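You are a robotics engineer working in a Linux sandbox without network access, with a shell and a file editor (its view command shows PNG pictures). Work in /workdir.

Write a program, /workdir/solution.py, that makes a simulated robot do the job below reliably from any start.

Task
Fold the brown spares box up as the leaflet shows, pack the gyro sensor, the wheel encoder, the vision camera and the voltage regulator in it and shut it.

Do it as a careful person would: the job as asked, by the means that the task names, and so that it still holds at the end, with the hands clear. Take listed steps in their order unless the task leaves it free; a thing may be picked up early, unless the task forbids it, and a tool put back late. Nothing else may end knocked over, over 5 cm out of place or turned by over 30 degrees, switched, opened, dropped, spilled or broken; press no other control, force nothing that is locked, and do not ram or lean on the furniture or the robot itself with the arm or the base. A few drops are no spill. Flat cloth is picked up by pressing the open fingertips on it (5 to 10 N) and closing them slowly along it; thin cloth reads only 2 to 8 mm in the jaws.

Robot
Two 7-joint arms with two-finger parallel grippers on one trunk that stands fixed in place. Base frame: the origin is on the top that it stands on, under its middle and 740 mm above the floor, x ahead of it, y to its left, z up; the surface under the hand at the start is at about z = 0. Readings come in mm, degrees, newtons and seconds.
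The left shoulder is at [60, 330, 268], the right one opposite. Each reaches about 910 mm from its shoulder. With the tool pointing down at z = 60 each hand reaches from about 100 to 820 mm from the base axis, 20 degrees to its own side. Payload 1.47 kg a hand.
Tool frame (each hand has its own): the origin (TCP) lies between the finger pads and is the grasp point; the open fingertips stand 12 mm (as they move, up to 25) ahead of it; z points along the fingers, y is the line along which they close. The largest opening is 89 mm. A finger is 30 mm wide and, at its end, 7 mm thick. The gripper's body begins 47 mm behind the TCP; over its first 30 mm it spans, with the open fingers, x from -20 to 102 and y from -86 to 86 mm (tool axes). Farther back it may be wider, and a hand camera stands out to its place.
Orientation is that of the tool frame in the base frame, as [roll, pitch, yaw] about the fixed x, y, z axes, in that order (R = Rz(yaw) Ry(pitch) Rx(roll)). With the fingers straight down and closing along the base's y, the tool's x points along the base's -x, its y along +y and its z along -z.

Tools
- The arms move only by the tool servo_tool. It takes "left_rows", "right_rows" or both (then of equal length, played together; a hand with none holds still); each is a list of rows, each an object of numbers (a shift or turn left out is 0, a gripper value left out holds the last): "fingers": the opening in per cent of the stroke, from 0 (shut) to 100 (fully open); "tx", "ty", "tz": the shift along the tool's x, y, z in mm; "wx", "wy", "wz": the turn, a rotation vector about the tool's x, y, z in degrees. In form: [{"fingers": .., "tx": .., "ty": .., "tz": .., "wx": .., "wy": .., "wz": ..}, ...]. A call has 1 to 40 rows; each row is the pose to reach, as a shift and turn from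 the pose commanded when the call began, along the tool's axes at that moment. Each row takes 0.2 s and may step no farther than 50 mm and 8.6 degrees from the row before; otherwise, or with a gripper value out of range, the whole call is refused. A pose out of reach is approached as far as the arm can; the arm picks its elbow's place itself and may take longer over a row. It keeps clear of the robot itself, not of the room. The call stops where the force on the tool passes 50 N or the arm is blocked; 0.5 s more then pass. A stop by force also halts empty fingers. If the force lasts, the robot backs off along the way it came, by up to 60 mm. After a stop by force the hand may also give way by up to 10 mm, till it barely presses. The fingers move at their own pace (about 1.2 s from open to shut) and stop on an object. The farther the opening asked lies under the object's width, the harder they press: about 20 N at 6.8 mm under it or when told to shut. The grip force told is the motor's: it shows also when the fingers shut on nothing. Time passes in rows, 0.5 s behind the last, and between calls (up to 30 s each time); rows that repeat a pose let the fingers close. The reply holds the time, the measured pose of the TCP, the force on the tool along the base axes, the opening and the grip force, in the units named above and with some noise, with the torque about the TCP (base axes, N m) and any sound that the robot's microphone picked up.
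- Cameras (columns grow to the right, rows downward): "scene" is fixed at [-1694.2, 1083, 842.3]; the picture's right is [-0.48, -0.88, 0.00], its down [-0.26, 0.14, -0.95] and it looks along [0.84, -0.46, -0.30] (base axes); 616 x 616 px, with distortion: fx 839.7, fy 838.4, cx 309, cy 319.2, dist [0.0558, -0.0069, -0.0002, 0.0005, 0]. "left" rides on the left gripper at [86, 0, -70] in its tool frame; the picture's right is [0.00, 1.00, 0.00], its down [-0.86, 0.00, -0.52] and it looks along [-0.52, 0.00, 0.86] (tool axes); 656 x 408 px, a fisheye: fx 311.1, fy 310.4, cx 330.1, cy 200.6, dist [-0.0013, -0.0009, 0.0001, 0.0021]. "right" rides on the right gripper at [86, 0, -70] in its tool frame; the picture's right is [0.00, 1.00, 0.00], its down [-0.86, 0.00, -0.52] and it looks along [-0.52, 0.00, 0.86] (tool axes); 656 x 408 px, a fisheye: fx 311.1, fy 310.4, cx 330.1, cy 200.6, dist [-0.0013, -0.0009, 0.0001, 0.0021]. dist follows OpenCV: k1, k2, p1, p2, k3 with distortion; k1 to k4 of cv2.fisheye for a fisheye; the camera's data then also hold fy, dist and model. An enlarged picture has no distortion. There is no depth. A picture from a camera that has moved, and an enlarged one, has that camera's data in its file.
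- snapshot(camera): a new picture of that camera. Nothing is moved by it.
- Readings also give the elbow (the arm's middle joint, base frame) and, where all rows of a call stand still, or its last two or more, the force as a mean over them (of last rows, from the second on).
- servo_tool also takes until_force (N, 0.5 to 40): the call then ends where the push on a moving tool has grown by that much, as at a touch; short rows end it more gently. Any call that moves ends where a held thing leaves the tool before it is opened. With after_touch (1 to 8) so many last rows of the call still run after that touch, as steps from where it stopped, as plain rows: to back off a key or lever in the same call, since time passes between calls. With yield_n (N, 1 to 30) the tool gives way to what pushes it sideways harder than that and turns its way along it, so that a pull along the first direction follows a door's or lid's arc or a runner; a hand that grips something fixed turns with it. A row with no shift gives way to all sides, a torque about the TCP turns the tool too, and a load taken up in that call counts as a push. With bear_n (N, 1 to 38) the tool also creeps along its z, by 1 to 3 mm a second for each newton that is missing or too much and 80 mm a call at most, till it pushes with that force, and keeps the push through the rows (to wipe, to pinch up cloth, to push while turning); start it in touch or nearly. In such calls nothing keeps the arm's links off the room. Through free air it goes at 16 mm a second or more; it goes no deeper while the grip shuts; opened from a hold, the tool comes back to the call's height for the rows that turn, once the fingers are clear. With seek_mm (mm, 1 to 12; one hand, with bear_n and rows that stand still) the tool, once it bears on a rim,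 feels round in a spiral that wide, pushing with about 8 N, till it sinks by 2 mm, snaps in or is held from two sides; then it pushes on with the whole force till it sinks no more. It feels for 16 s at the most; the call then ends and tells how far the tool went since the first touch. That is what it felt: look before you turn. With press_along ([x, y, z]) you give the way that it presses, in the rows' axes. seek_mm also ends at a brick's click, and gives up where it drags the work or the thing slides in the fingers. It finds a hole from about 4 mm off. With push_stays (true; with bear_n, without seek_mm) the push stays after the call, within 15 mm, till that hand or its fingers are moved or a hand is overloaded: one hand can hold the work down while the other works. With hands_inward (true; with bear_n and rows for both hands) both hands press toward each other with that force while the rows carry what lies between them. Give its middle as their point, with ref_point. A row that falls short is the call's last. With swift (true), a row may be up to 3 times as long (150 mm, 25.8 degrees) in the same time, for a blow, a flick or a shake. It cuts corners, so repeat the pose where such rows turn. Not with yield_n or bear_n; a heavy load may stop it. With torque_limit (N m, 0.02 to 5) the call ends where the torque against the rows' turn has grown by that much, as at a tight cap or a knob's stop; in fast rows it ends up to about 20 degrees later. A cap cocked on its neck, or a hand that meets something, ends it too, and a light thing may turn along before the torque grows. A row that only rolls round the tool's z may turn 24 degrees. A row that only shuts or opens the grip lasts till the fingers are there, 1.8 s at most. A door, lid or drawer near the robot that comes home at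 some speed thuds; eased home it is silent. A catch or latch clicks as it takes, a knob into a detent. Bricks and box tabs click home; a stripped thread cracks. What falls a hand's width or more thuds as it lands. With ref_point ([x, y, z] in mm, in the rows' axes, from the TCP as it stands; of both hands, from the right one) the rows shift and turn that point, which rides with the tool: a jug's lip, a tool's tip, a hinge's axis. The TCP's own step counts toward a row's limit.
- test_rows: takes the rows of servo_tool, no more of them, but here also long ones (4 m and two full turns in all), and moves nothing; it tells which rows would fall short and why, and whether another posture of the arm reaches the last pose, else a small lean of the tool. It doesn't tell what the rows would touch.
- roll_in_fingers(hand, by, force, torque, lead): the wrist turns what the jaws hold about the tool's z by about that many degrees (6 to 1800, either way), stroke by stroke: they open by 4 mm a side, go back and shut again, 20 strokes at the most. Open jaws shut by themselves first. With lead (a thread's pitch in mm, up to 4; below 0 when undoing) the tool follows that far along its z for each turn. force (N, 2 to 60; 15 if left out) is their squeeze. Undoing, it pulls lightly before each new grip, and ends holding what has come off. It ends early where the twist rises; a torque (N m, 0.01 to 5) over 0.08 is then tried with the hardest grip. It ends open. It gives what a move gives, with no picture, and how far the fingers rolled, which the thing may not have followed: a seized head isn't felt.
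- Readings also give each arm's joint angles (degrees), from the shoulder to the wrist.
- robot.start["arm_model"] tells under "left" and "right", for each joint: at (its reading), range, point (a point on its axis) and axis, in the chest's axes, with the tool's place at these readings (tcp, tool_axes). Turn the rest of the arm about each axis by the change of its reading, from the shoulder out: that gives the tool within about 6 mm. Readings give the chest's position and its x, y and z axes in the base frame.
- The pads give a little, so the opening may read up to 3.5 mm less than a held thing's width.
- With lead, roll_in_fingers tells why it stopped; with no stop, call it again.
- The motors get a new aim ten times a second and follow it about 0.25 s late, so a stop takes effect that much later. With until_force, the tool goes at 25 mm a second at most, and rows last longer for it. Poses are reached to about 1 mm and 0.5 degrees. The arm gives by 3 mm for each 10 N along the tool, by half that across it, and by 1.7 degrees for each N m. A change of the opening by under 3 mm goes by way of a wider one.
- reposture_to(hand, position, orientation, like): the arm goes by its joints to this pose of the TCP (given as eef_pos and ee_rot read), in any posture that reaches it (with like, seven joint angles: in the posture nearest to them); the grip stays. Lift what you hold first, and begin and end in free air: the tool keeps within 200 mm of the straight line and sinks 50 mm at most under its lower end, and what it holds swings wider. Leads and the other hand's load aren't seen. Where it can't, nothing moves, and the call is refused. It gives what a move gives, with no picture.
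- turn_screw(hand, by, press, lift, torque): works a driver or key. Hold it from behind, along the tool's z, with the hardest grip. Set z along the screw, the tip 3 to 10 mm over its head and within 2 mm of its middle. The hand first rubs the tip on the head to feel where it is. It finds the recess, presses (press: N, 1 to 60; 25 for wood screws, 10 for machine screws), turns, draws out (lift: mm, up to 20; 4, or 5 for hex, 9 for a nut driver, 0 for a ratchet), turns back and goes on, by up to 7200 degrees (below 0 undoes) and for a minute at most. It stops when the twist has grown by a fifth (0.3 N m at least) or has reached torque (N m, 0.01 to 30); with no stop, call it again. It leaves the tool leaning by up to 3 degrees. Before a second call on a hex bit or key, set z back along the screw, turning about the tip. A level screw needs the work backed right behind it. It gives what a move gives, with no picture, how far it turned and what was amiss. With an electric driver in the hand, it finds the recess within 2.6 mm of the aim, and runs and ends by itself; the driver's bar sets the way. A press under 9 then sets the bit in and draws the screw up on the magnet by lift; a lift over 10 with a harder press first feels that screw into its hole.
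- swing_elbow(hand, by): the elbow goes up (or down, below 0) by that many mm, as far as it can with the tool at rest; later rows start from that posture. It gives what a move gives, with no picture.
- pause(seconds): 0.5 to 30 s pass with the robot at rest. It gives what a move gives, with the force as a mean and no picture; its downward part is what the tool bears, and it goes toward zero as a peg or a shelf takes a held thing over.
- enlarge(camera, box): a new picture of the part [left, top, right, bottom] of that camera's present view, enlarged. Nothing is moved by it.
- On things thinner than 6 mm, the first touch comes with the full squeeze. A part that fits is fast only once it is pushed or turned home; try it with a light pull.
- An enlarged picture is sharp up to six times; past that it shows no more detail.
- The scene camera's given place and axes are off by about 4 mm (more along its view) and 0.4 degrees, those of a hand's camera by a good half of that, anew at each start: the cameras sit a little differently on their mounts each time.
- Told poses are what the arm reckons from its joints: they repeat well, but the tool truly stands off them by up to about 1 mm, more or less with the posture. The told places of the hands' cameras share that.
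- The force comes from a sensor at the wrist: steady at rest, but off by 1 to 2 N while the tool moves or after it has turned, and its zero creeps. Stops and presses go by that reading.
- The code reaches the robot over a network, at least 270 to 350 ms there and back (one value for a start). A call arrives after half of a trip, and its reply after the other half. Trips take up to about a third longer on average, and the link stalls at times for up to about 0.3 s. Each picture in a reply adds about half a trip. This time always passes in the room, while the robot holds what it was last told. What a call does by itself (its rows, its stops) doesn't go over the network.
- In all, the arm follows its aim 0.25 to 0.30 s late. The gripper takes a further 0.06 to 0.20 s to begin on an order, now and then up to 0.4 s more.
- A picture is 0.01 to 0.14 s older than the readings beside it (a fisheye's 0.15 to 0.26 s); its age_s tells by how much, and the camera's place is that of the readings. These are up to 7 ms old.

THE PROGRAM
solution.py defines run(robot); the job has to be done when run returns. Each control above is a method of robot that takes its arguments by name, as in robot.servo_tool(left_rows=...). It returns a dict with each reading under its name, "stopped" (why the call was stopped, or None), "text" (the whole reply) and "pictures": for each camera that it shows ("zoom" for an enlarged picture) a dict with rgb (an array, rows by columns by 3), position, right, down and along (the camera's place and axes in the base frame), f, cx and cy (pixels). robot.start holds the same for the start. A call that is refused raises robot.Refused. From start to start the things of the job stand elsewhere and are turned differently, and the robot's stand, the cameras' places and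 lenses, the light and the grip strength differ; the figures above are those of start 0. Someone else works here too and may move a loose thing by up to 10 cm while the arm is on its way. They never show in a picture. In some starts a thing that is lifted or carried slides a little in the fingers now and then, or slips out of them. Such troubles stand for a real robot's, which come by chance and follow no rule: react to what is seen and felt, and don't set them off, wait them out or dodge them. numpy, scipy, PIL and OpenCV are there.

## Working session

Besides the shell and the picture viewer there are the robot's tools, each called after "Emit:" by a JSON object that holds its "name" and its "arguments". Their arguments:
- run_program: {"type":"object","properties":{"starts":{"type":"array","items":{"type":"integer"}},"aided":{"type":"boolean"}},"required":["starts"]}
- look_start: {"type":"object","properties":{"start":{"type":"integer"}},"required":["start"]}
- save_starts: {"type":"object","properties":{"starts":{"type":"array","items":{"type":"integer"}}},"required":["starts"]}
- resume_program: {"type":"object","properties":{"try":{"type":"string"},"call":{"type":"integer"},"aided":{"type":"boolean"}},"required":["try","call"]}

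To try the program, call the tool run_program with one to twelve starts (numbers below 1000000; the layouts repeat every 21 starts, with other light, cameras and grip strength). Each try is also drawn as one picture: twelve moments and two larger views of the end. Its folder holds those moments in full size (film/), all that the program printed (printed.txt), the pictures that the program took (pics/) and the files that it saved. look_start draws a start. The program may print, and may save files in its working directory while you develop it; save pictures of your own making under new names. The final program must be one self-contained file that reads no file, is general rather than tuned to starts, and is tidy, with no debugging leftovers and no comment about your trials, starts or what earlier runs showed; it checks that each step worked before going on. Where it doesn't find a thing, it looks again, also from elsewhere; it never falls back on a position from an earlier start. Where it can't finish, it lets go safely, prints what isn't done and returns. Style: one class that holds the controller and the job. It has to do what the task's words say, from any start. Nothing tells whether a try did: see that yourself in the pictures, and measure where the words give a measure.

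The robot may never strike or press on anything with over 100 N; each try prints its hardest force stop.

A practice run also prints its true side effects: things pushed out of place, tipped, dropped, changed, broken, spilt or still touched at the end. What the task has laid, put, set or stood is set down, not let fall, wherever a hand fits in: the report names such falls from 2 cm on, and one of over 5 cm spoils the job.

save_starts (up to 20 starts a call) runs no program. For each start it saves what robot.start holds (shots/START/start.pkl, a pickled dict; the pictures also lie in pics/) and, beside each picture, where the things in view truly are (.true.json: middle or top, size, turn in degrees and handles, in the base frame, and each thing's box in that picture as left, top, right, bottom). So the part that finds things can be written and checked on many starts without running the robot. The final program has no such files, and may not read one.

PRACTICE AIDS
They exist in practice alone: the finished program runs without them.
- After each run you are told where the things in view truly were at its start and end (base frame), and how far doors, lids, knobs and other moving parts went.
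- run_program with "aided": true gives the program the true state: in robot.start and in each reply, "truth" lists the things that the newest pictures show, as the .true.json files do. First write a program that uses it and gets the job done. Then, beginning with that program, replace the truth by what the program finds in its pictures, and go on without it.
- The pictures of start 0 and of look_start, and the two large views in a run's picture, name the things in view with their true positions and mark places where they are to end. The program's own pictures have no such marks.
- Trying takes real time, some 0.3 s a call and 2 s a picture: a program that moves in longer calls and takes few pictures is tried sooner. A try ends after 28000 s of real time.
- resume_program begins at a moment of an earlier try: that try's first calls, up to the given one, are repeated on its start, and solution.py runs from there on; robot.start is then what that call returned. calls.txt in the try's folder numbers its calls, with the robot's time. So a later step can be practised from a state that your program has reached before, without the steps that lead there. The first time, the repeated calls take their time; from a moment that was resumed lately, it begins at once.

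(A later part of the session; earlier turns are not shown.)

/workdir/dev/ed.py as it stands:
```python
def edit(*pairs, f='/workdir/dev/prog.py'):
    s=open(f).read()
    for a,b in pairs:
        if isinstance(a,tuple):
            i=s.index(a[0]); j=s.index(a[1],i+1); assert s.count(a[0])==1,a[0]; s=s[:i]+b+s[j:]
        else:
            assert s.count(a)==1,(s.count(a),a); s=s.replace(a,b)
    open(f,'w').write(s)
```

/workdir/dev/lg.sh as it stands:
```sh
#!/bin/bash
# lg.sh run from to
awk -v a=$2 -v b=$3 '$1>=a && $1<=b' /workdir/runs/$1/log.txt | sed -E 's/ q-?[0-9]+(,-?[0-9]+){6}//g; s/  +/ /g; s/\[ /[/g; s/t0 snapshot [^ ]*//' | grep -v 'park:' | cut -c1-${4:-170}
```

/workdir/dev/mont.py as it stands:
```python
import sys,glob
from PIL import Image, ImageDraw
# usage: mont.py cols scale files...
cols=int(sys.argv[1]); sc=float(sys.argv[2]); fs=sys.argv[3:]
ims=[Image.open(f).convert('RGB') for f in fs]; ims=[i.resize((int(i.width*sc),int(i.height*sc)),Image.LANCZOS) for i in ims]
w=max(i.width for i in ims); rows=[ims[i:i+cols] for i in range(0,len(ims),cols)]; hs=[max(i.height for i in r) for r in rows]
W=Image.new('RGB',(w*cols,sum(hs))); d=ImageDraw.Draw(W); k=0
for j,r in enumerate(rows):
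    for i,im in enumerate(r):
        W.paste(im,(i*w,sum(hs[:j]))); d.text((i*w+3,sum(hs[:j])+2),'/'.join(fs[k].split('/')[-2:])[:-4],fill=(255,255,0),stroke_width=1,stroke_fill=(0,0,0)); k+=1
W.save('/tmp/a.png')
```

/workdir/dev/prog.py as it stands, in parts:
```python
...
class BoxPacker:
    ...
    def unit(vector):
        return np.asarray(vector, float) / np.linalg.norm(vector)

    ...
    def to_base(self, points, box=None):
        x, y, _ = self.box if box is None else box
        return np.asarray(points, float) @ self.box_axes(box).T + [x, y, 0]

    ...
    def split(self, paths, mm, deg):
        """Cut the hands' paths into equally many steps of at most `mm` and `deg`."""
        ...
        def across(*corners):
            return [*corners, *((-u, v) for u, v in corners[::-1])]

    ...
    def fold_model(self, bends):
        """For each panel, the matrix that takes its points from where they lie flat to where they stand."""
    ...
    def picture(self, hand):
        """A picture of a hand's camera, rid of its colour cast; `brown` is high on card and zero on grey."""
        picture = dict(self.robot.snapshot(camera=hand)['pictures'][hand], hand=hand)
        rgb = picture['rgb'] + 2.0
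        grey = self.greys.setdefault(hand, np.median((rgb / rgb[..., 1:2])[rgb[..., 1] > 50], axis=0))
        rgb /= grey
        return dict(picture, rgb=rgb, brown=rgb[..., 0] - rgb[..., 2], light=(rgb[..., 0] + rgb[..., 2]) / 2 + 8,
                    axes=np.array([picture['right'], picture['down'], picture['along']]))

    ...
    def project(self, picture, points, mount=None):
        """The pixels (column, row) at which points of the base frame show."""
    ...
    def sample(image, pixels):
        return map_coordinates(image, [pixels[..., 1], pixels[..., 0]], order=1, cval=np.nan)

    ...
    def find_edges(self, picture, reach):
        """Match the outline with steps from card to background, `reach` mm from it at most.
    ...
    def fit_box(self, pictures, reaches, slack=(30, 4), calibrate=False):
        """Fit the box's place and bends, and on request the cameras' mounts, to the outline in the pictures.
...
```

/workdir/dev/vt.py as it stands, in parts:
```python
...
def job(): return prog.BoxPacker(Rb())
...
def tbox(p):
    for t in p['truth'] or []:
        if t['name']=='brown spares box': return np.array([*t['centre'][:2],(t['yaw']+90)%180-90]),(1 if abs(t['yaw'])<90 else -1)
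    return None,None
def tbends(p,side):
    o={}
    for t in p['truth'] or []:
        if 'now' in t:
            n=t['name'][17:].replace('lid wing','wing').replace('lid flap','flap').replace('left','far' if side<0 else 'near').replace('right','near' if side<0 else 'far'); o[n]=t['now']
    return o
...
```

```bash
cd /workdir; cat > dev/fits.sh <<'E'
#!/bin/bash
# fits.sh run
python3 - "$@" <<'P'
import sys,re
for r in sys.argv[1:]:
    w=''
    for l in open('/workdir/runs/%s/log.txt'%r):
        if ' snapshot ' in l and ' scene' not in l: w='/'.join(x.split(':')[0][:8] for x in l.split()[3].split('/')[1:3])
        if ' FIT ' in l: print(w,re.sub(r'\s+',' ',l.replace('FIT met ','').replace('err ','')).replace('[ ','['))
P
E
chmod +x dev/fits.sh; dev/fits.sh 072_start101; dev/fits.sh 072_start113
```

```text
find_box/survey 4 0.64 [-0.4 -1.9 -0.3] 
survey 21 0.90 [-0. -0.5 -0.2] 
locate/drag_bla 24 0.77 [-0.2 -0.8 -0.2] 
locate/drag_bla 30 0.87 [0.1 -0.8 0.1] 
locate/fold_sid 37 0.91 [-0.2 -0.5 0. ] 
locate/fold_sid 42 0.79 [0.7 0.1 0. ] 
inspect/fold_sid 66 0.88 [-0.6 0. 0.1] 
locate/pinch 69 0.73 [0.2 0.5 0. ] 
locate/fold_sid 79 0.76 [-0.2 0.4 0.3] 
locate/fold_sid 84 0.89 [-0.4 -0.2 0.3] 
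inspect/fold_sid 108 0.92 [-0.2 -0.2 0.4] 
locate/pinch 113 0.93 [-0.1 -1.3 0.1] 
inspect/fold_ear 126 0.92 [0.4 0.1 0.1] 
locate/pinch 129 0.94 [0.3 -1. 0.2] 
inspect/fold_ear 142 0.93 [-0.2 0.2 0.5] 
locate/hold_for 146 0.86 [-0.4 -0.7 0.5] 
locate/hold_for 151 0.71 [0.8 -0.9 0.7] 
inspect/ease_fro 163 0.85 [-0.5 -0. 0.4] 
locate/pinch 166 0.83 [-0.1 -0. 0.4] 
inspect/fold_ear 181 0.86 [0.2 -0.3 -0.1] far side 83/87 
locate/pinch 184 0.94 [-0.3 0.2 -0.1] 
inspect/fold_ear 199 0.83 [-0.6 0. 0.5] front wall 18/23 
locate/pinch 202 0.87 [-0.3 -1.1 0.3] 
locate/hold_for 211 0.60 [-0.6 0.7 -0.2] 
locate/hold_for 216 0.75 [0.6 -1.8 -0.1] near back ear 94/89 
inspect/fold_fro 234 0.93 [-0.4 -0. 0.4] 
locate/pinch 237 0.77 [1.3 -0.1 0.3] 
inspect/raise_li 249 0.85 [-1.1 -1. -0.2] near back ear 95/89 
locate/fold_win 253 0.59 [-1.3 0.1 0.1] 
inspect/fold_win 261 0.83 [-0.8 -1. -0.3] near back ear 93/89 
locate/fold_win 265 0.75 [0.8 -0.9 -0.3] 
inspect/fold_win 273 0.87 [-0.5 0.3 0.1] 
inspect/fold_lid 286 0.85 [-0.2 -1.4 0.2] near back ear 95/89 
inspect/make_roo 294 0.98 [-0.5 -2.1 0.2] near back ear 96/89 
locate/carry_pa 306 0.76 [-0.3 1.6 0.1] back wall 8/13 near back ear 96/89 
locate/carry_pa 322 0.78 [0.9 1.5 0.1] near back ear 96/89 back wall 8/13 
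locate/carry_pa 338 0.92 [0.6 -0.5 0. ] back wall 8/13 near back ear 96/89 
locate/carry_pa 355 0.66 [0.1 -0. -0.1] back wall 8/13 near back ear 96/89 
locate/carry_pa 371 0.93 [-0.6 0.6 -0.3] near back ear 96/89 back wall 7/13 far back ear 93/89 
locate/pinch 381 0.97 [-0. -2.2 0.1] near back ear 97/89 far back ear 93/89 
inspect/shut_lid 404 0.93 [-0.7 3.8 -0.5] lid 93/88 far back ear 93/89 
inspect/shut_lid 409 0.92 [-0.9 4.3 -0.4] near back ear 97/90 
find_box/survey 4 0.71 [-0.3 0.6 0.1] 
survey 21 0.88 [0. 0.4 0.3] 
locate/drag_bla 24 0.87 [0.6 0.3 0.3] 
locate/drag_bla 30 0.86 [-0. -0.2 -0.1] 
locate/fold_sid 36 0.88 [-0.9 0.1 -0.1] 
locate/fold_sid 41 0.75 [-0.6 0.4 -0.4] 
inspect/fold_sid 65 0.83 [-0. -0.1 -0.3] 
locate/pinch 68 0.79 [0.7 -1.1 -0.1] 
locate/fold_sid 79 0.74 [-0.6 0.4 0.2] 
locate/fold_sid 84 0.76 [-1.8 -0.5 0.2] 
inspect/fold_sid 107 0.89 [-1. 0.1 0. ] 
locate/pinch 112 0.93 [-1.8 0. 0.1] 
inspect/fold_ear 125 0.88 [-1. 0.2 0.4] 
locate/pinch 128 0.79 [-0.9 1.1 0.4] 
inspect/fold_ear 141 0.91 [-0.9 -0. -0.2] 
locate/hold_for 145 0.85 [0.2 0.6 -0.1] 
locate/hold_for 150 0.73 [-1.5 0.1 -0.3] 
inspect/ease_fro 161 0.85 [-0.7 0.4 0.1] 
locate/pinch 164 0.76 [0.1 0.1 0.3] 
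inspect/fold_ear 179 0.90 [-0.1 0.3 -0.3] far side 82/87 wall top 12/8 
locate/pinch 182 0.83 [-0.4 0.7 -0.3] wall top 12/8 
inspect/fold_ear 197 0.90 [-0.6 0.3 0.2] wall top 13/8 
locate/pinch 200 0.94 [-0.5 1.6 0.3] wall top 13/8 near back ear 96/92 
locate/hold_for 209 0.71 [0.2 0.2 0.1] wall top 13/8 near back ear 96/92 
locate/hold_for 214 0.78 [-1.7 0.5 -0.1] near back ear 98/92 wall top 13/8 
inspect/fold_fro 233 0.92 [-1.7 0.6 -0.4] wall top 86/82 
locate/pinch 236 0.80 [-1.7 1.1 -0.2] wall top 86/82 near back ear 96/91 
inspect/raise_li 248 0.83 [-1.5 1.7 0.1] near back ear 98/91 
locate/fold_win 252 0.86 [-1.8 0.4 -0.1] near back ear 98/91 
inspect/fold_win 260 0.85 [-1.3 0.6 0.3] near back ear 96/91 
locate/fold_win 264 0.79 [1.9 -0.1 -0.1] near back ear 96/91 
inspect/fold_win 272 0.86 [-0.8 -0.3 0.1] 
inspect/fold_lid 285 0.89 [-0.6 1.5 -0.2] near back ear 98/91 
inspect/make_roo 293 0.97 [-1.3 1.5 0.1] near back ear 98/91 
locate/carry_pa 305 0.95 [-1.1 -2. 0.1] back wall 8/13 wall top 86/82 near back ear 98/91 
locate/carry_pa 322 0.64 [0.5 -2.9 0. ] near back ear 98/91 back wall 9/13 wall top 86/82 
locate/carry_pa 338 0.85 [-0.7 -2. 0. ] back wall 9/13 near back ear 98/91 
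locate/carry_pa 355 0.90 [-0.3 -1. -0. ] wall top 86/82 near back ear 98/91 back wall 9/13 
locate/pinch 365 0.97 [-1.6 1. -0.1] wall top 86/82 near back ear 98/91 
inspect/shut_lid 388 1.00 [-0.3 -2. 0.4] wall top 86/82 near back ear 98/89 
inspect/shut_lid 393 1.00 [-0.5 -1.2 0.4] wall top 86/82 near back ear 98/90 
```

```bash
cd /workdir/dev && cat >> vt.py <<'E'
def load(f):
    j=job(); p=pickle.load(open(f,'rb')); j.mounts=p['mounts']; j.greys=p['greys']; j.box=p['box']; j.lid_side=p['lid_side']; j.bends=dict(p['bends']); j.robot.p=p
    return j,j.picture(p['hand'])
def shots(runs,pat):
    for r in runs:
        for x in open('../runs/%s/log.txt'%r):
            if ' snapshot ' in x and ' scene' not in x and re.search(pat,x): yield r,int(x.split()[0]),'../runs/%s/v%03d.pkl'%(r,int(x.split()[0]))
E
cat > /tmp/t.py <<'E'
from vt import *
R={}
for r,n,f in shots(['072_start101','072_start107','072_start110','072_start113'],'inspect|drag'):
    j,p=load(f); b,s=tbox(p)
    if b is None: continue
    j.box=b; j.bends.update(tbends(p,s)); j.fit_box([p],(3,),(0.15,0.01))
    (panel,flat,found,normal),_=j.find_edges(p,4)
    P=np.einsum('nij,nj->ni',j.fold_model(j.bends.values())[panel],flat); e=((found-j.project(p,j.to_base(P)))*normal).sum(1)
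    names=list(j.panels)
    for i,fl,x in zip(panel,flat,e):
        o=np.array(j.panels[names[i]][2],float); a=o; d=np.roll(o,1,0)-o; k=np.abs(d[:,0]*(fl[1]-a[:,1])-d[:,1]*(fl[0]-a[:,0]))/np.linalg.norm(d,axis=1); k=k.argmin()
        R.setdefault((names[i],tuple(np.round(a[k]+d[k]/2).astype(int).tolist()),int(fl[2]+.5),int(round(j.bends[names[i]]/30)*30)),[]).append(x)
for k in sorted(R):
    if len(R[k])>40: print(k,len(R[k]),np.percentile(R[k],[25,50,75]))
E
python3 - < /tmp/t.py
```

```text
('back wall', (-93, 105), 3, 0) 207 [-1.7 -1.4 -1.1]
('back wall', (-93, 105), 3, 30) 107 [-2.2 -2.1 -1.8]
('back wall', (0, 128), 0, 90) 275 [-1.2 -0.8  0.5]
('back wall', (93, 105), 0, 0) 244 [-1.8 -1.6 -1.3]
('back wall', (93, 105), 0, 30) 143 [-1.5 -1.2 -0.9]
('back wall', (93, 105), 0, 90) 66 [-2.2 -1.9 -1.4]
('far back ear', (95, 105), 0, -30) 58 [-0.4 -0.2  0. ]
('far back ear', (95, 105), 0, 0) 83 [-0.5  0.   0. ]
('far back ear', (110, 132), 0, 0) 48 [-0.2 -0.2  0. ]
('far back ear', (110, 132), 3, 0) 56 [-0.3  0.2  0.4]
('far back ear', (131, 122), 3, 0) 52 [0.2 0.3 0.4]
('far back ear', (136, 95), 0, 0) 67 [-0.4  0.   0.2]
('far back ear', (136, 95), 3, 0) 63 [0.2 0.4 0.4]
('far front ear', (95, -108), 0, 0) 90 [-0.2 -0.2  0. ]
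('far front ear', (110, -138), 3, 0) 56 [-0.3  0.2  0.4]
('far front ear', (131, -128), 3, 0) 68 [-0.2  0.   0.2]
('far front ear', (136, -98), 3, 0) 93 [0.  0.2 0.5]
('far side', (92, 0), 0, 90) 1840 [-0.9 -0.5 -0.3]
('far side', (138, 0), 0, 0) 120 [0.  0.2 0.4]
('far side', (138, 0), 0, 90) 478 [-0.2  0.2  0.4]
('far side', (138, 0), 3, 0) 264 [0.  0.2 0.4]
('far wing', (99, 138), 0, 0) 46 [-1.5 -1.3 -1.1]
('far wing', (106, 267), 3, 0) 400 [0.  0.  0.3]
('far wing', (107, 146), 0, 0) 96 [-1.3 -1.  -0.7]
('far wing', (118, 163), 0, 0) 280 [-0.7 -0.5 -0.2]
('far wing', (126, 218), 0, 0) 800 [0.  0.  0.3]
('far wing', (126, 218), 3, 0) 821 [0.  0.  0.3]
('flap', (-76, 300), 3, 0) 418 [-0.7 -0.3  0. ]
('flap', (-76, 300), 3, 60) 66 [-1.5 -0.8  1.7]
('flap', (0, 320), 0, -30) 212 [-4.3 -2.7 -1.7]
('flap', (0, 320), 0, 0) 123 [-3.1  3.1  4.5]
('flap', (0, 320), 0, 60) 248 [0.2 0.4 0.5]
('flap', (0, 320), 3, 0) 1400 [-0.3  0.   0. ]
('flap', (76, 300), 0, -30) 78 [-2.3 -1.7 -1.4]
('flap', (76, 300), 0, 60) 78 [0.  0.2 0.6]
('flap', (76, 300), 3, 0) 400 [-0.3  0.   0.3]
('front wall', (-93, -105), 3, 0) 50 [-0.6 -0.3  0. ]
('front wall', (-93, -105), 3, 30) 51 [-0.4 -0.3  0.3]
('front wall', (0, -128), 0, 90) 716 [-0.3  0.2  0.5]
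('front wall', (93, -105), 0, 0) 48 [-0.7 -0.2 -0.2]
('front wall', (93, -105), 0, 30) 116 [-0.7 -0.2  0. ]
('front wall', (93, -105), 0, 90) 317 [-0.9 -0.4  0. ]
('inner wall', (-86, -158), 3, 0) 287 [0.  0.8 1.2]
('inner wall', (0, -182), 0, 0) 316 [-1.2 -0.8  1.6]
('inner wall', (0, -182), 3, 0) 1267 [-0.9 -0.3  1.4]
('inner wall', (86, -158), 0, 0) 396 [0.2 1.  1.6]
('lid', (-88, 205), 0, 90) 72 [-1.2 -1.  -0.7]
('lid', (-88, 205), 3, 0) 69 [-1.3 -0.9 -0.6]
('lid', (0, 282), 3, 0) 78 [-0.6 -0.3 -0.1]
('lid', (88, 205), 0, 0) 77 [-0.5 -0.3  0. ]
('lid', (88, 205), 0, 30) 490 [-0.5  0.   0.3]
('lid', (88, 205), 0, 60) 114 [-1.4 -1.  -0.6]
('near back ear', (-136, 95), 0, 0) 160 [-0.5 -0.3  0. ]
('near back ear', (-136, 95), 0, 90) 180 [-1.1 -0.7 -0.3]
('near back ear', (-136, 95), 3, 0) 91 [0.  0.  0.3]
('near back ear', (-131, 122), 0, 0) 100 [-0.5 -0.3  0.3]
('near back ear', (-110, 132), 3, 0) 161 [-0.3  0.   0.3]
('near back ear', (-95, 105), 3, 0) 81 [-0.3  0.   0.3]
('near front ear', (-136, -98), 0, 90) 152 [0.  0.5 0.8]
('near front ear', (-136, -98), 3, 0) 99 [0.  0.3 0.3]
('near side', (-138, 0), 0, 90) 2029 [0.  0.3 0.6]
('near side', (-138, 0), 3, 0) 405 [-0.3  0.   0.3]
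('near wing', (-126, 218), 0, 90) 165 [-1.6  1.   2.1]
('near wing', (-126, 218), 3, 0) 326 [-2.2 -0.3  0.3]
('near wing', (-118, 163), 0, 90) 56 [-2.  -1.  -0.3]
('near wing', (-118, 163), 3, 0) 126 [-1.4 -0.6  0. ]
('near wing', (-107, 146), 3, 0) 95 [-1.2 -0.8 -0.6]
('near wing', (-106, 267), 0, 0) 57 [-1.7  1.9  2.5]
('near wing', (-106, 267), 0, 90) 118 [-0.5  0.5  1. ]
('near wing', (-106, 267), 3, 0) 309 [-0.3  0.   0.3]
('near wing', (-99, 138), 3, 0) 74 [-1.2 -0.9 -0.6]
```

```bash
cd /workdir/runs/072_start101 && python3 ../../dev/mont.py 3 0.8 v066.png v126.png v142.png v163.png v199.png v234.png v249.png v261.png v273.png v286.png v404.png v409.png
```

```text
(no output)
```

View /tmp/a.png

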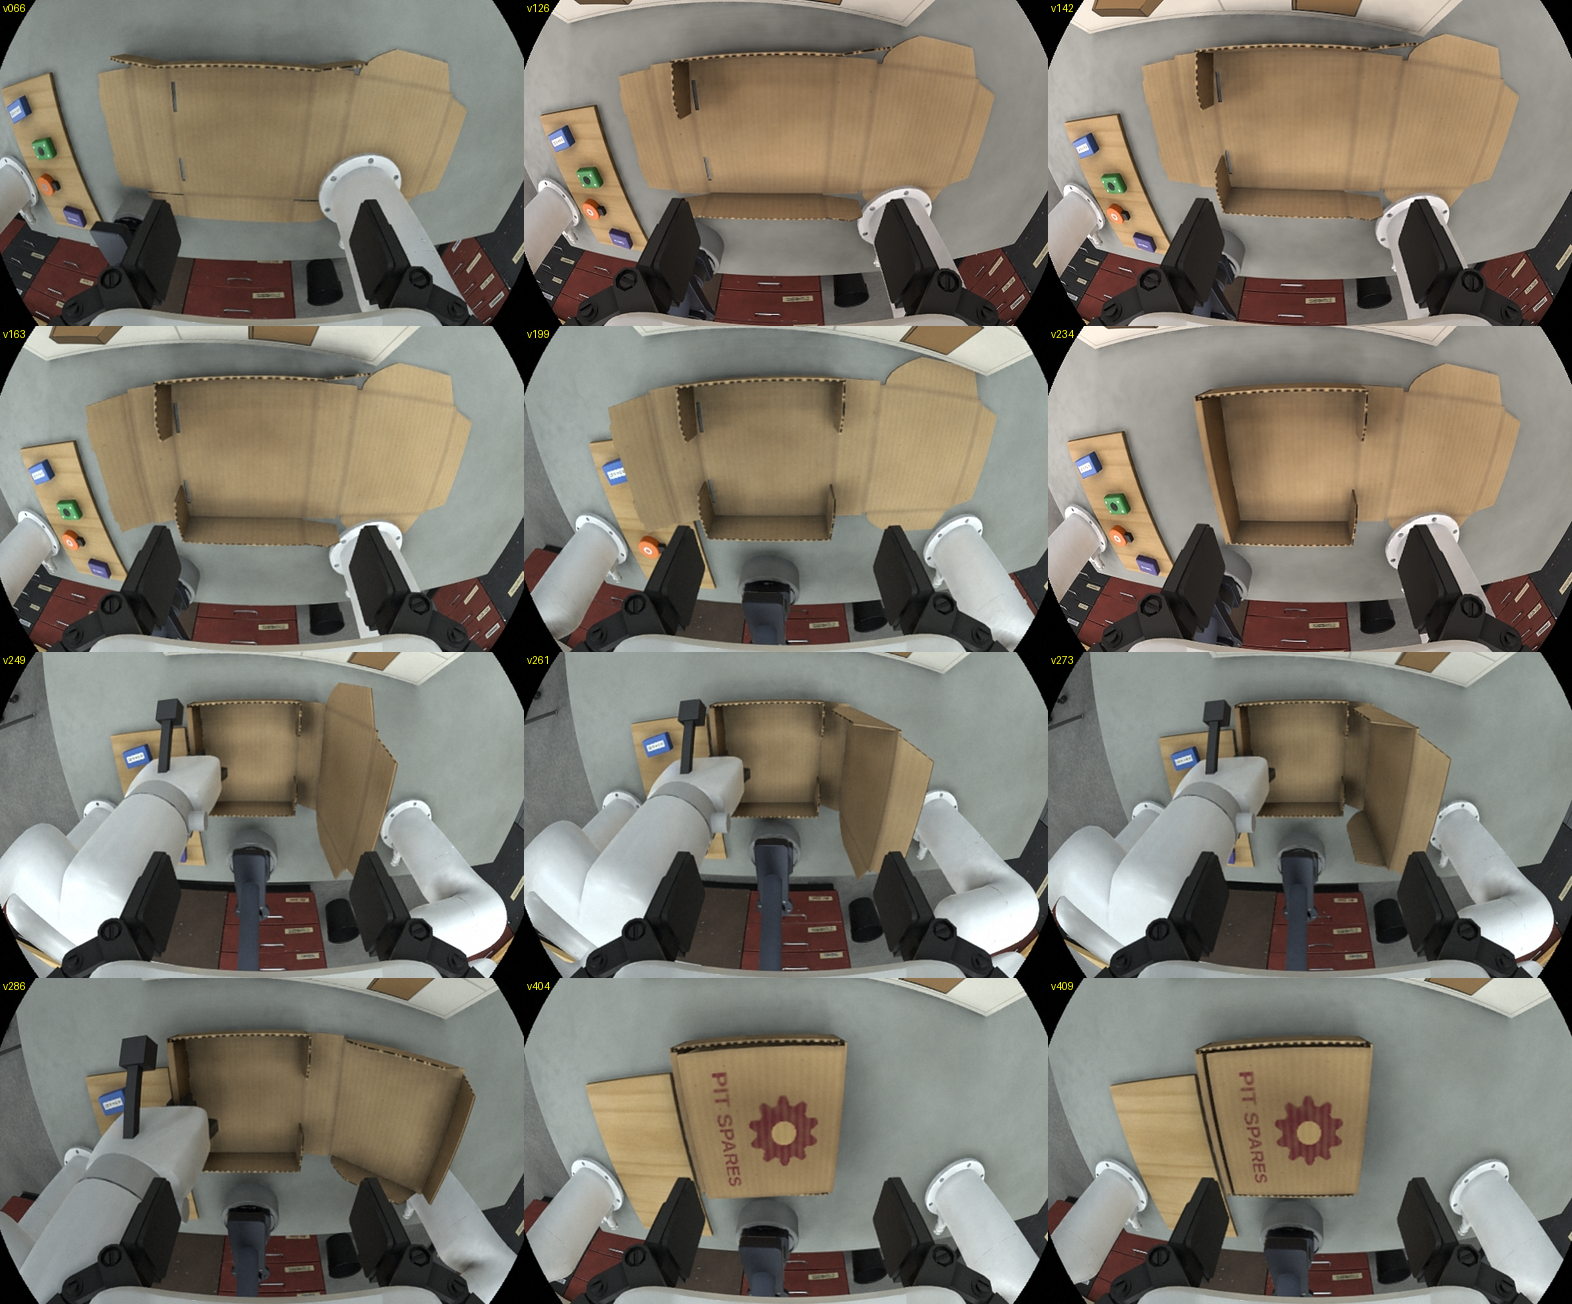

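```bash
cd /workdir/dev && python3 - <<'E'
from ed import edit
edit(("across((86, -135.5), (86, -181.5))","across((87, -135.5), (87, -180.7))"),
("across((93, 81.5), (93, 128.5))","across((91.3, 81.5), (91.3, 128.5))"),
("""                    ('wing', 'lid', (86.5, 0), [(86.5, 134), (95, 135), (103, 141), (111, 150), (125.7, 176),
                                                (125.7, 259), (86.5, 274.5)])):""","""                    ('tab', 'inner wall', (0, -180.7), [(33, -180.7), (68, -180.7), (68, -183.5), (33, -183.5)]),
                    ('wing', 'lid', (86.5, 0), [(86.5, 134), (94, 136), (102, 142), (110, 150), (125.7, 176),
                                                (125.7, 259), (86.5, 274.5)])):"""))
E
cat > /tmp/t.py <<'E'
from vt import *
from scipy.ndimage import gaussian_gradient_magnitude as ggm
def measure(j,p,name):
    o=np.array(j.panels[name][2],float); out=j.unit(j.panels[name][1]); c=np.array(j.panels[name][1])
    pts=np.vstack([np.linspace(a,b,int(np.linalg.norm(a-b)),endpoint=False) for a,b in zip(o,np.roll(o,1,0))]); pts=pts[(pts-c)@out>12]
    if 'ear' in name: pts=pts[np.abs(pts[:,0])>100]
    G=ggm(np.log(p['light']),1); A=np.arange(-30,130,1.5); S=[]; i=list(j.panels).index(name)
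    for a in A:
        F=j.fold_model({**j.bends,name:a}.values())[i]
        g=j.sample(G,j.project(p,j.to_base(np.c_[pts,np.tile([1.5,1],(len(pts),1))]@F.T)))
        S.append(np.mean(np.log(np.nan_to_num(g)+.01)))
    S=np.array(S); k=S.argmax(); return A[k],S[k]-S[np.abs(A-A[k])>12].max()
P={0:['far side','near side'],1:['near side','far front ear','near front ear'],2:['far front ear'],3:['near front ear','front wall'],4:['far back ear','near back ear'],5:['far back ear'],6:['near back ear'],7:['lid'],8:['lid','far wing','near wing'],9:['far wing','near wing'],10:['near wing','flap'],11:['flap'],14:['lid']}
O={}
for run in ['072_start101','072_start107','072_start110','072_start113']:
  T={}
  for k,(r,n,f) in enumerate(shots([run],'inspect')):
    j,p=load(f); b,s=tbox(p); T.update(tbends(p,j.lid_side))
    if k not in P: continue
    j.fit_box([p],(6,3,2),(8,8))
    for name in P[k]: O.setdefault((k,name),[]).append('%4.0f (%.2f)/%3.0f'%(*measure(j,p,name),T.get(name,999)))
for k in O: print('%-22s'%str(k),*O[k])
E
python3 - < /tmp/t.py
```

```text
Traceback (most recent call last):
  File "<stdin>", line 20, in <module>
  File "/workdir/dev/prog.py", line 405, in fit_box
    edges = [self.find_edges(picture, reach) for picture in pictures]
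             ~~~~~~~~~~~~~~~^^^^^^^^^^^^^^^^
  File "/workdir/dev/prog.py", line 361, in find_edges
    panel, flat, out = self.silhouette(picture)
                       ~~~~~~~~~~~~~~~^^^^^^^^^
  File "/workdir/dev/prog.py", line 334, in silhouette
    frames, eye = self.fold_model(self.bends.values()), self.to_box(self.eye(picture))
                  ~~~~~~~~~~~~~~~^^^^^^^^^^^^^^^^^^^^^
  File "/workdir/dev/prog.py", line 304, in fold_model
    return np.array([frames[name][:3] for name in self.panels])
                     ~~~~~~^^^^^^
KeyError: 'near tab'
```

```bash
cd /workdir/dev && sed -i "s/j.bends=dict(p\['bends'\])/j.bends.update(p['bends'])/" vt.py && python3 - < /tmp/t.py
```

```text
(0, 'far side')          87 (1.27)/ 86   87 (0.89)/ 86   87 (1.33)/ 86   87 (1.26)/ 86
(0, 'near side')        126 (0.50)/  0  126 (0.21)/  0  128 (0.38)/  0  126 (0.63)/  0
(1, 'near side')          4 (0.06)/ 86    4 (0.09)/ 86    6 (0.08)/ 86    4 (0.04)/ 86
(1, 'far front ear')    -15 (1.13)/-13  -18 (1.11)/-16  -15 (0.81)/-13  -14 (1.42)/-12
(1, 'near front ear')     2 (0.29)/-13   -8 (0.25)/-14  -15 (0.40)/-12   -9 (0.48)/-12
(2, 'far front ear')     88 (1.70)/ 88   88 (1.58)/ 89   90 (1.60)/ 88   90 (1.18)/ 89
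(3, 'near front ear')    90 (0.94)/ 91   90 (0.84)/ 90   90 (0.77)/ 90   92 (0.74)/ 92
(3, 'front wall')       116 (0.02)/  0   93 (0.06)/  0   93 (0.02)/  0  116 (0.15)/  0
(4, 'far back ear')     -12 (1.25)/-13  -15 (0.88)/-16  -12 (1.00)/-13  -12 (1.58)/-12
(4, 'near back ear')    -15 (0.57)/-13  -15 (0.54)/-14  -10 (0.49)/-12  -12 (0.71)/-12
(5, 'far back ear')      88 (1.12)/ 90   87 (0.63)/ 89   87 (0.73)/ 89   88 (0.64)/ 90
(6, 'near back ear')     87 (0.96)/ 89   88 (0.43)/ 90   88 (0.70)/ 90   90 (0.73)/ 92
(7, 'lid')               -2 (0.06)/ -0   -2 (0.14)/  0   90 (0.10)/ -0   28 (0.31)/  0
(8, 'lid')              116 (0.02)/ -0  117 (0.22)/  0  118 (0.17)/ -0  128 (0.24)/  0
(8, 'far wing')           2 (0.48)/  0   63 (0.03)/  0    0 (0.26)/  0    2 (0.71)/999
(8, 'near wing')          3 (1.09)/999    2 (0.55)/999    2 (0.93)/999    2 (1.11)/999
(9, 'far wing')          87 (0.40)/  0   86 (0.39)/  0   78 (0.87)/  0   87 (0.10)/999
(9, 'near wing')          3 (0.92)/999    3 (0.50)/999    3 (0.71)/999    2 (1.56)/999
(10, 'near wing')        88 (0.64)/999   87 (0.59)/999   84 (0.49)/999   88 (0.87)/999
(10, 'flap')            -28 (0.03)/-28  -26 (0.27)/-25  -28 (0.07)/-26  -26 (0.53)/-27
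(11, 'flap')             70 (0.81)/-28   64 (0.59)/-25   72 (0.88)/-26   72 (0.75)/-27
(14, 'lid')              92 (1.50)/ 92   92 (1.35)/ 92   92 (1.81)/ 93
```

```bash
cd /workdir && dev/lg.sh 072_start107 326 384 150 | sed -E 's#/pack:[0-9]+##'
```

```text
326 t862 carry_part:977 l [-38.5 33.7 22. ] F[0. -0.7 3. ] w30.8 g0 STOP stopped in row 6 (left hand): the force on the tool changed by as mu
327 t864 carry_part:980 l [-38.3 33.1 21.1] F[0.3 0.1 -0.1] w49.7 g0
328 t866 rise:209/carry_part:981 l [-38.7 33.1 109. ] F[0.3 0. -0.2] w49.7 g0
329 t869 carry_part:982 l [39.9 29.8 224. ] F[0.3 0. -0.4] w88.8 g0
330 t873 search_parts:1002 l [-29.1 -198.2 244.5] F[0.4 0. -0.2] w88.8 g0
331  left box [215. -85. 2.] y-180 t0 wheel[176. -123. 11. -104. 0.]
331 PARTS visi[-0.4 1.4 0. 179.7] volt[-0. 1.9 0. 180.1]
332 t876 search_parts:1004 l [21.8 -238.6 245.4] F[0.2 -0.2 -0.1] w88.8 g0
333 t878 search_parts:1002 l [94.5 -415.3 244.2] F[0.4 0.3 -0.3] w88.8 g0
334  left box [215. -85. 2.] y-180 t0
334 PARTS gyro[-1.8 -2. 0. 177.5] visi[-0.3 0.5 0. 179.1] volt[-0.8 0. 0. 180.6]
335 t882 search_parts:1004 l [21.7 -238.1 245.2] F[0.5 0.1 -0.3] w88.8 g0
336 t887 search_parts:1002 l [-28.8 -631.8 244. ] F[0.3 -0.1 -0.2] w88.8 g0
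337  left box [215. -85. 2.] y-180 t0
337 PARTS visi[-0.8 -1.1 0. 180.9]
338 t892 search_parts:1004 l [21.9 -238.7 244. ] F[0.5 0. 0. ] w88.8 g0
341 t902 search_parts:1002 r [-30.2 461.3 244.6] F[-0.3 -0.7 0.4] w88.8 g0
342  right box [215. -85. 2.] y-180 t0
342 PARTS 
343 t907 search_parts:1004 r [21.1 68.3 244.3] F[-0.4 -0.7 0.7] w88.8 g0
344 t910 search_parts:1002 r [95.4 245. 244.7] F[-0.3 -1. 0.5] w88.8 g0
345  right box [215. -85. 2.] y-180 t0
345 PARTS gyro[-1.2 2.9 0. 178.6] visi[-1.4 1.5 0. 179.4]
346 t914 search_parts:1004 r [21.3 67.8 245.9] F[-0.3 -0.8 0.5] w88.8 g0
347 t916 search_parts:1002 r [-29.4 28.6 244.7] F[-0.4 -0.8 0.8] w88.8 g0
348  right box [215. -85. 2.] y-180 t0
348 PARTS gyro[0.5 -1.1 0. 180.1] whee[-0.9 2.2 0. 359. ]
349 t919 search_parts:1004 r [21.8 68.3 245.2] F[-0.4 -0.8 0.4] w88.8 g0
350 t0 test_rows reachable:913/choose_grip:947/carry_part:961 ['every row is in reach']
351 t922 carry_part:963 r [-39.8 35.4 58.4] F[-0.2 -0.7 0.5] w88.8 g0
352  right box [215. -85. 2.] y-180 t0
352 PARTS gyro[1.8 -1.6 0. 180.3] whee[-0.5 1.6 0. 354. ]
353 t925 carry_part:968 r [-39.5 36.2 26.6] F[-0.3 -0.9 0.7] w58.1 g0
354 t927 carry_part:969 r [-39.4 36.3 4.8] F[0.2 -0.1 0.1] w58.1 g0
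355 t930 carry_part:972 r [-39.4 36.3 5. ] F[0.2 0. 0.4] w39.7 g28
356 t933 carry_part:974 r [-39.4 32.7 58.3] F[0. -0.3 0. ] w39.7 g28
357  right box [215. -85. 2.] y-180 t0 wheel[176. -119. 64. -84. 0.]
357 FIT met 0.84 err [-0.5 1.1 0.3] near back ear 97/90
358 t936 carry_part:976 r [-39. 33.8 26.5] F[-0.1 0. 0.1] w39.7 g27
359 t938 carry_part:977 r [-38.1 33.1 9.2] F[0.2 0. -0.3] w39.7 g27
360 t940 carry_part:978 r [-38.1 32.9 5. ] F[0.1 0.1 -0.3] w39.7 g28 STOP stopped in row 6 (right hand): the force on the tool changed by as 
361 t942 carry_part:980 r [-38.1 32.9 5. ] F[0.3 0.1 0. ] w50.5 g0
362 t944 rise:209/carry_part:981 r [-38.4 33. 109.8] F[0. 0.2 -0.1] w50.5 g0
363 t948 carry_part:982 r [39.8 29.7 225.7] F[0.1 -0.2 0. ] w88.8 g0
364  right box [215. -85. 2.] y-180 t0 wheel[177. -120. 11. -84. 0.]
364 PARTS gyro[-0.9 -0.1 0. 180.3] whee[-0.8 3.5 0. 379. ] visi[-0.7 1.2 0. 182.6] volt[-1.4 1.1 0. 180. ]
365  box [215. -85. 2.] y-180 t0
366 t0 test_rows reachable:913/choose_grip:947/carry_part:961 ['left hand would fall short: row 9, 10 (row 9: the arm would meet the other ar
367 t0 test_rows reachable:913/choose_grip:947/carry_part:961 ['left hand would fall short: row 8, 9 (row 8: the arm would meet the other arm
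368 t0 test_rows reachable:913/choose_grip:947/carry_part:961 ['left hand would fall short: row 8, 9 (row 8: the arm would meet the other arm
369 t0 test_rows reachable:913/choose_grip:947/carry_part:961 ['left hand would fall short: row 7, 8 (row 7: the arm would meet the other arm
370 t0 test_rows reachable:913/choose_grip:947/carry_part:961 ['every row is in reach']
371 t958 carry_part:963 l [-74.8 -248.2 63.2] F[-0.2 0. -0.3] w88.8 g0
372  left box [215. -85. 2.] y-180 t0
372 PARTS visi[0.4 1. 0. 180. ] volt[1.3 1.5 0. 179.8]
373 t961 carry_part:968 l [-73.9 -248. 37.5] F[0.3 0.3 0.2] w63.7 g0
374 t963 carry_part:969 l [-74.2 -247.7 15.6] F[-0.1 -0.1 0.1] w63.7 g0
375 t965 carry_part:972 l [-74.1 -247.7 15.8] F[0. -0.1 0.6] w45.9 g23
376 t969 carry_part:974 l [39.3 -29. 65.1] F[0.3 -0.2 0. ] w45.9 g24
377  left box [215. -85. 2.] y-180 t0 vision[254. -57. 67. 0. 1.]
377 FIT met 0.93 err [-1.3 -0.2 0.3] back wall 10/16 near back ear 96/90
378 t972 carry_part:976 l [38.8 -28.3 33. ] F[0.2 -0.1 -0.3] w45.9 g23
379 t974 carry_part:977 l [39.5 -28.5 16.3] F[0.1 0.1 -0.1] w45.9 g22
380 t977 carry_part:978 l [39.5 -28.8 10. ] F[0. -0.1 0.4] w45.9 g23 STOP stopped in row 7 (left hand): the force on the tool changed by as m
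381 t979 carry_part:980 l [39.5 -28.8 10. ] F[0.1 -0.1 0.1] w55.9 g0
382 t981 rise:209/carry_part:981 l [38.3 -30.1 103.5] F[1.3 2.7 -12.7] w55.9 g0
383 t982 carry_part:982 l [38.8 -26.3 108.5] F[-0.8 1.5 -16. ] w88.8 g0 ['left hand out of reach, approached as far as the arm can: row 1 (ro
384  box [215. -85. 2.] y-180 t0 vision[255. -57. 12. 0. 0.]
```

```bash
cd /workdir && dev/lg.sh 072_start107 314 326 230 | sed -E 's#/pack:[0-9]+##'; dev/lg.sh 072_start101 346 378 150 | grep -v FIT | sed -E 's#/pack:[0-9]+##'; cd runs/072_start107; python3 ../../dev/mont.py 3 0.8 v316.png v322.png v364.png
```

```text
314 t836 carry_part:982 l [40. 30.8 223.4] F[0.1 -0.1 -0.3] w88.8 g0
315  left box [215. -85. 2.] y-180 t0 gyro[252. -121. 11. -90. 0.]
315 PARTS gyro[-0.1 0. 0. 179.7] visi[-0.2 1.6 0. 182.6] volt[-0.5 1.6 0. 179.3]
316  box [215. -85. 2.] y-180 t0
317 t0 test_rows reachable:913/choose_grip:947/carry_part:961 ['every row is in reach']
318 t843 carry_part:963 l [-147.5 -283.5 65.6] F[0.2 0. -0.1] w88.8 g0
319  left box [215. -85. 2.] y-180 t0
319 PARTS whee[-1.8 6.2 0. 363. ] visi[-0.1 1.3 0. 179.5] volt[0.3 2.7 0. 181.5]
320 t846 carry_part:968 l [-147.4 -282. 37.6] F[-0.2 0. 0. ] w58.1 g0
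321 t848 carry_part:969 l [-147.6 -281.8 15.8] F[-0.2 -0.3 0. ] w57.5 g0
322 t851 carry_part:972 l [-147.5 -282.1 15.6] F[-0.2 0.2 0.1] w40.0 g27
323 t856 carry_part:974 l [-38.7 32.8 63.8] F[0.2 -0.3 -0.3] w39.7 g26
324  left box [215. -85. 2.] y-180 t0 wheel[176. -123. 65. -98. 1.]
324 FIT met 0.78 err [-0.2 2.7 0.4] near back ear 97/90 back wall 11/16
325 t860 carry_part:976 l [-38. 32.9 32.3] F[-0.1 0.1 -0.2] w39.7 g27
326 t862 carry_part:977 l [-38.5 33.7 22. ] F[0. -0.7 3. ] w30.8 g0 STOP stopped in row 6 (left hand): the force on the tool changed by as much as was asked; the c
346  left box [215. -85. 2.] y-180 t0
346 PARTS visi[0.1 0.9 0. 180.2] volt[0.5 1.3 0. 179.9]
347 t895 search_parts:1004 l [22.1 -238.1 244.3] F[-0.2 0.1 0.1] w88.8 g0
348 t0 test_rows reachable:913/choose_grip:947/carry_part:961 ['every row is in reach']
349 t899 carry_part:963 l [-91.9 -303.3 64.1] F[0.4 0.1 0.5] w88.8 g0
350  left box [215. -85. 2.] y-180 t0
350 PARTS visi[0.2 1.1 0. 180.4] volt[1.2 2.5 0. 180.2]
351 t902 carry_part:968 l [-92. -304.7 37.6] F[0.2 0.1 0.3] w52.0 g0
352 t904 carry_part:969 l [-91.8 -304.5 15.8] F[0. 0.3 0.4] w52.0 g0
353 t906 carry_part:972 l [-91.8 -304.5 15.8] F[-0.1 0.5 0.3] w34.0 g23
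354 t911 carry_part:974 l [38.5 -28.8 64.1] F[0. 0.3 0.1] w34.0 g23
355  left box [215. -85. 2.] y-180 t0 vision[254. -57. 66. -90. 0.]
356 t914 carry_part:976 l [39.2 -29. 32.5] F[0.2 0.6 -0.6] w34.0 g23
357 t916 carry_part:977 l [39.1 -28.8 15.5] F[-0.5 -0.2 0.1] w34.0 g22
358 t918 carry_part:978 l [38.7 -28.7 9.6] F[-0.1 -0.4 0.4] w34.0 g23 STOP stopped in row 7 (left hand): the force on the tool changed by as 
359 t920 carry_part:980 l [38.7 -28.8 9.6] F[0. -0.2 0. ] w44.0 g0
360 t922 rise:209/carry_part:981 l [38.8 -28.4 110.6] F[0.1 -0.1 -0.3] w44.0 g0
361 t926 carry_part:982 l [39.5 30.8 220. ] F[0.1 -0.3 -0.3] w88.8 g0
362  left box [215. -85. 2.] y-180 t0 vision[254. -58. 12. -90. 0.]
362 PARTS gyro[-1. 0.2 0. 180.3] visi[-0.7 1.3 0. 178. ] volt[-0.8 0.8 0. 179.9]
363  box [215. -85. 2.] y-180 t0
364 t0 test_rows reachable:913/choose_grip:947/carry_part:961 ['every row is in reach']
365 t932 carry_part:963 l [-3.3 -285. 61.5] F[0.3 0.3 0.2] w88.8 g0
366  left box [215. -85. 2.] y-180 t0
366 PARTS volt[0.9 -1.5 0. 180.1]
367 t935 carry_part:968 l [-0.8 -281.4 35.5] F[-0.3 -0.2 0.4] w50.0 g0
368 t937 carry_part:969 l [-1.1 -281. 13.2] F[0.3 -0.8 -0.1] w50.0 g0
369 t940 carry_part:972 l [-1.1 -281.1 13.3] F[0.1 -0.6 0. ] w32.0 g22
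370 t947 carry_part:974 l [-38.9 -28.3 61.4] F[0.1 0.1 -0.6] w32.0 g22
371  left box [215. -85. 2.] y-180 t0 voltage[176. -58. 65. 90. 0.]
372 t950 carry_part:976 l [-39.1 -28.5 28.8] F[0.1 0.1 -0.4] w32.0 g23
373 t952 carry_part:977 l [-38.7 -28.7 12.4] F[-0.5 -0.3 -0.8] w32.0 g23
374 t954 carry_part:978 l [-38.9 -28.4 7.3] F[0.1 0.3 0.4] w32.0 g23 STOP stopped in row 7 (left hand): the force on the tool changed by as m
375 t956 carry_part:980 l [-38.9 -28.4 7.3] F[-0.1 0.5 0.1] w42.0 g0
376 t958 rise:209/carry_part:981 l [-38.8 -28.5 110.2] F[-0.1 0.1 0.3] w42.0 g0
377 t962 carry_part:982 l [40.1 30.1 217.6] F[0.3 -0.1 0.3] w88.8 g0
378  left box [215. -85. 2.] y-180 t0 voltage[176. -59. 11. 90. 0.]
378 PARTS gyro[-1.5 -0.2 0. 180.2] whee[-0.1 2.4 0. 378. ] visi[-0.5 0.8 0. 178.3] volt[-1. 1.3 0. 0.6]Traceback (most recent call last):
  File "/workdir/runs/072_start107/../../dev/mont.py", line 5, in <module>
    ims=[Image.open(f).convert('RGB') for f in fs]; ims=[i.resize((int(i.width*sc),int(i.height*sc)),Image.LANCZOS) for i in ims]
         ~~~~~~~~~~^^^
    fp = builtins.open(filename, "rb")
FileNotFoundError: [Errno 2] No such file or directory: 'v322.png'
```

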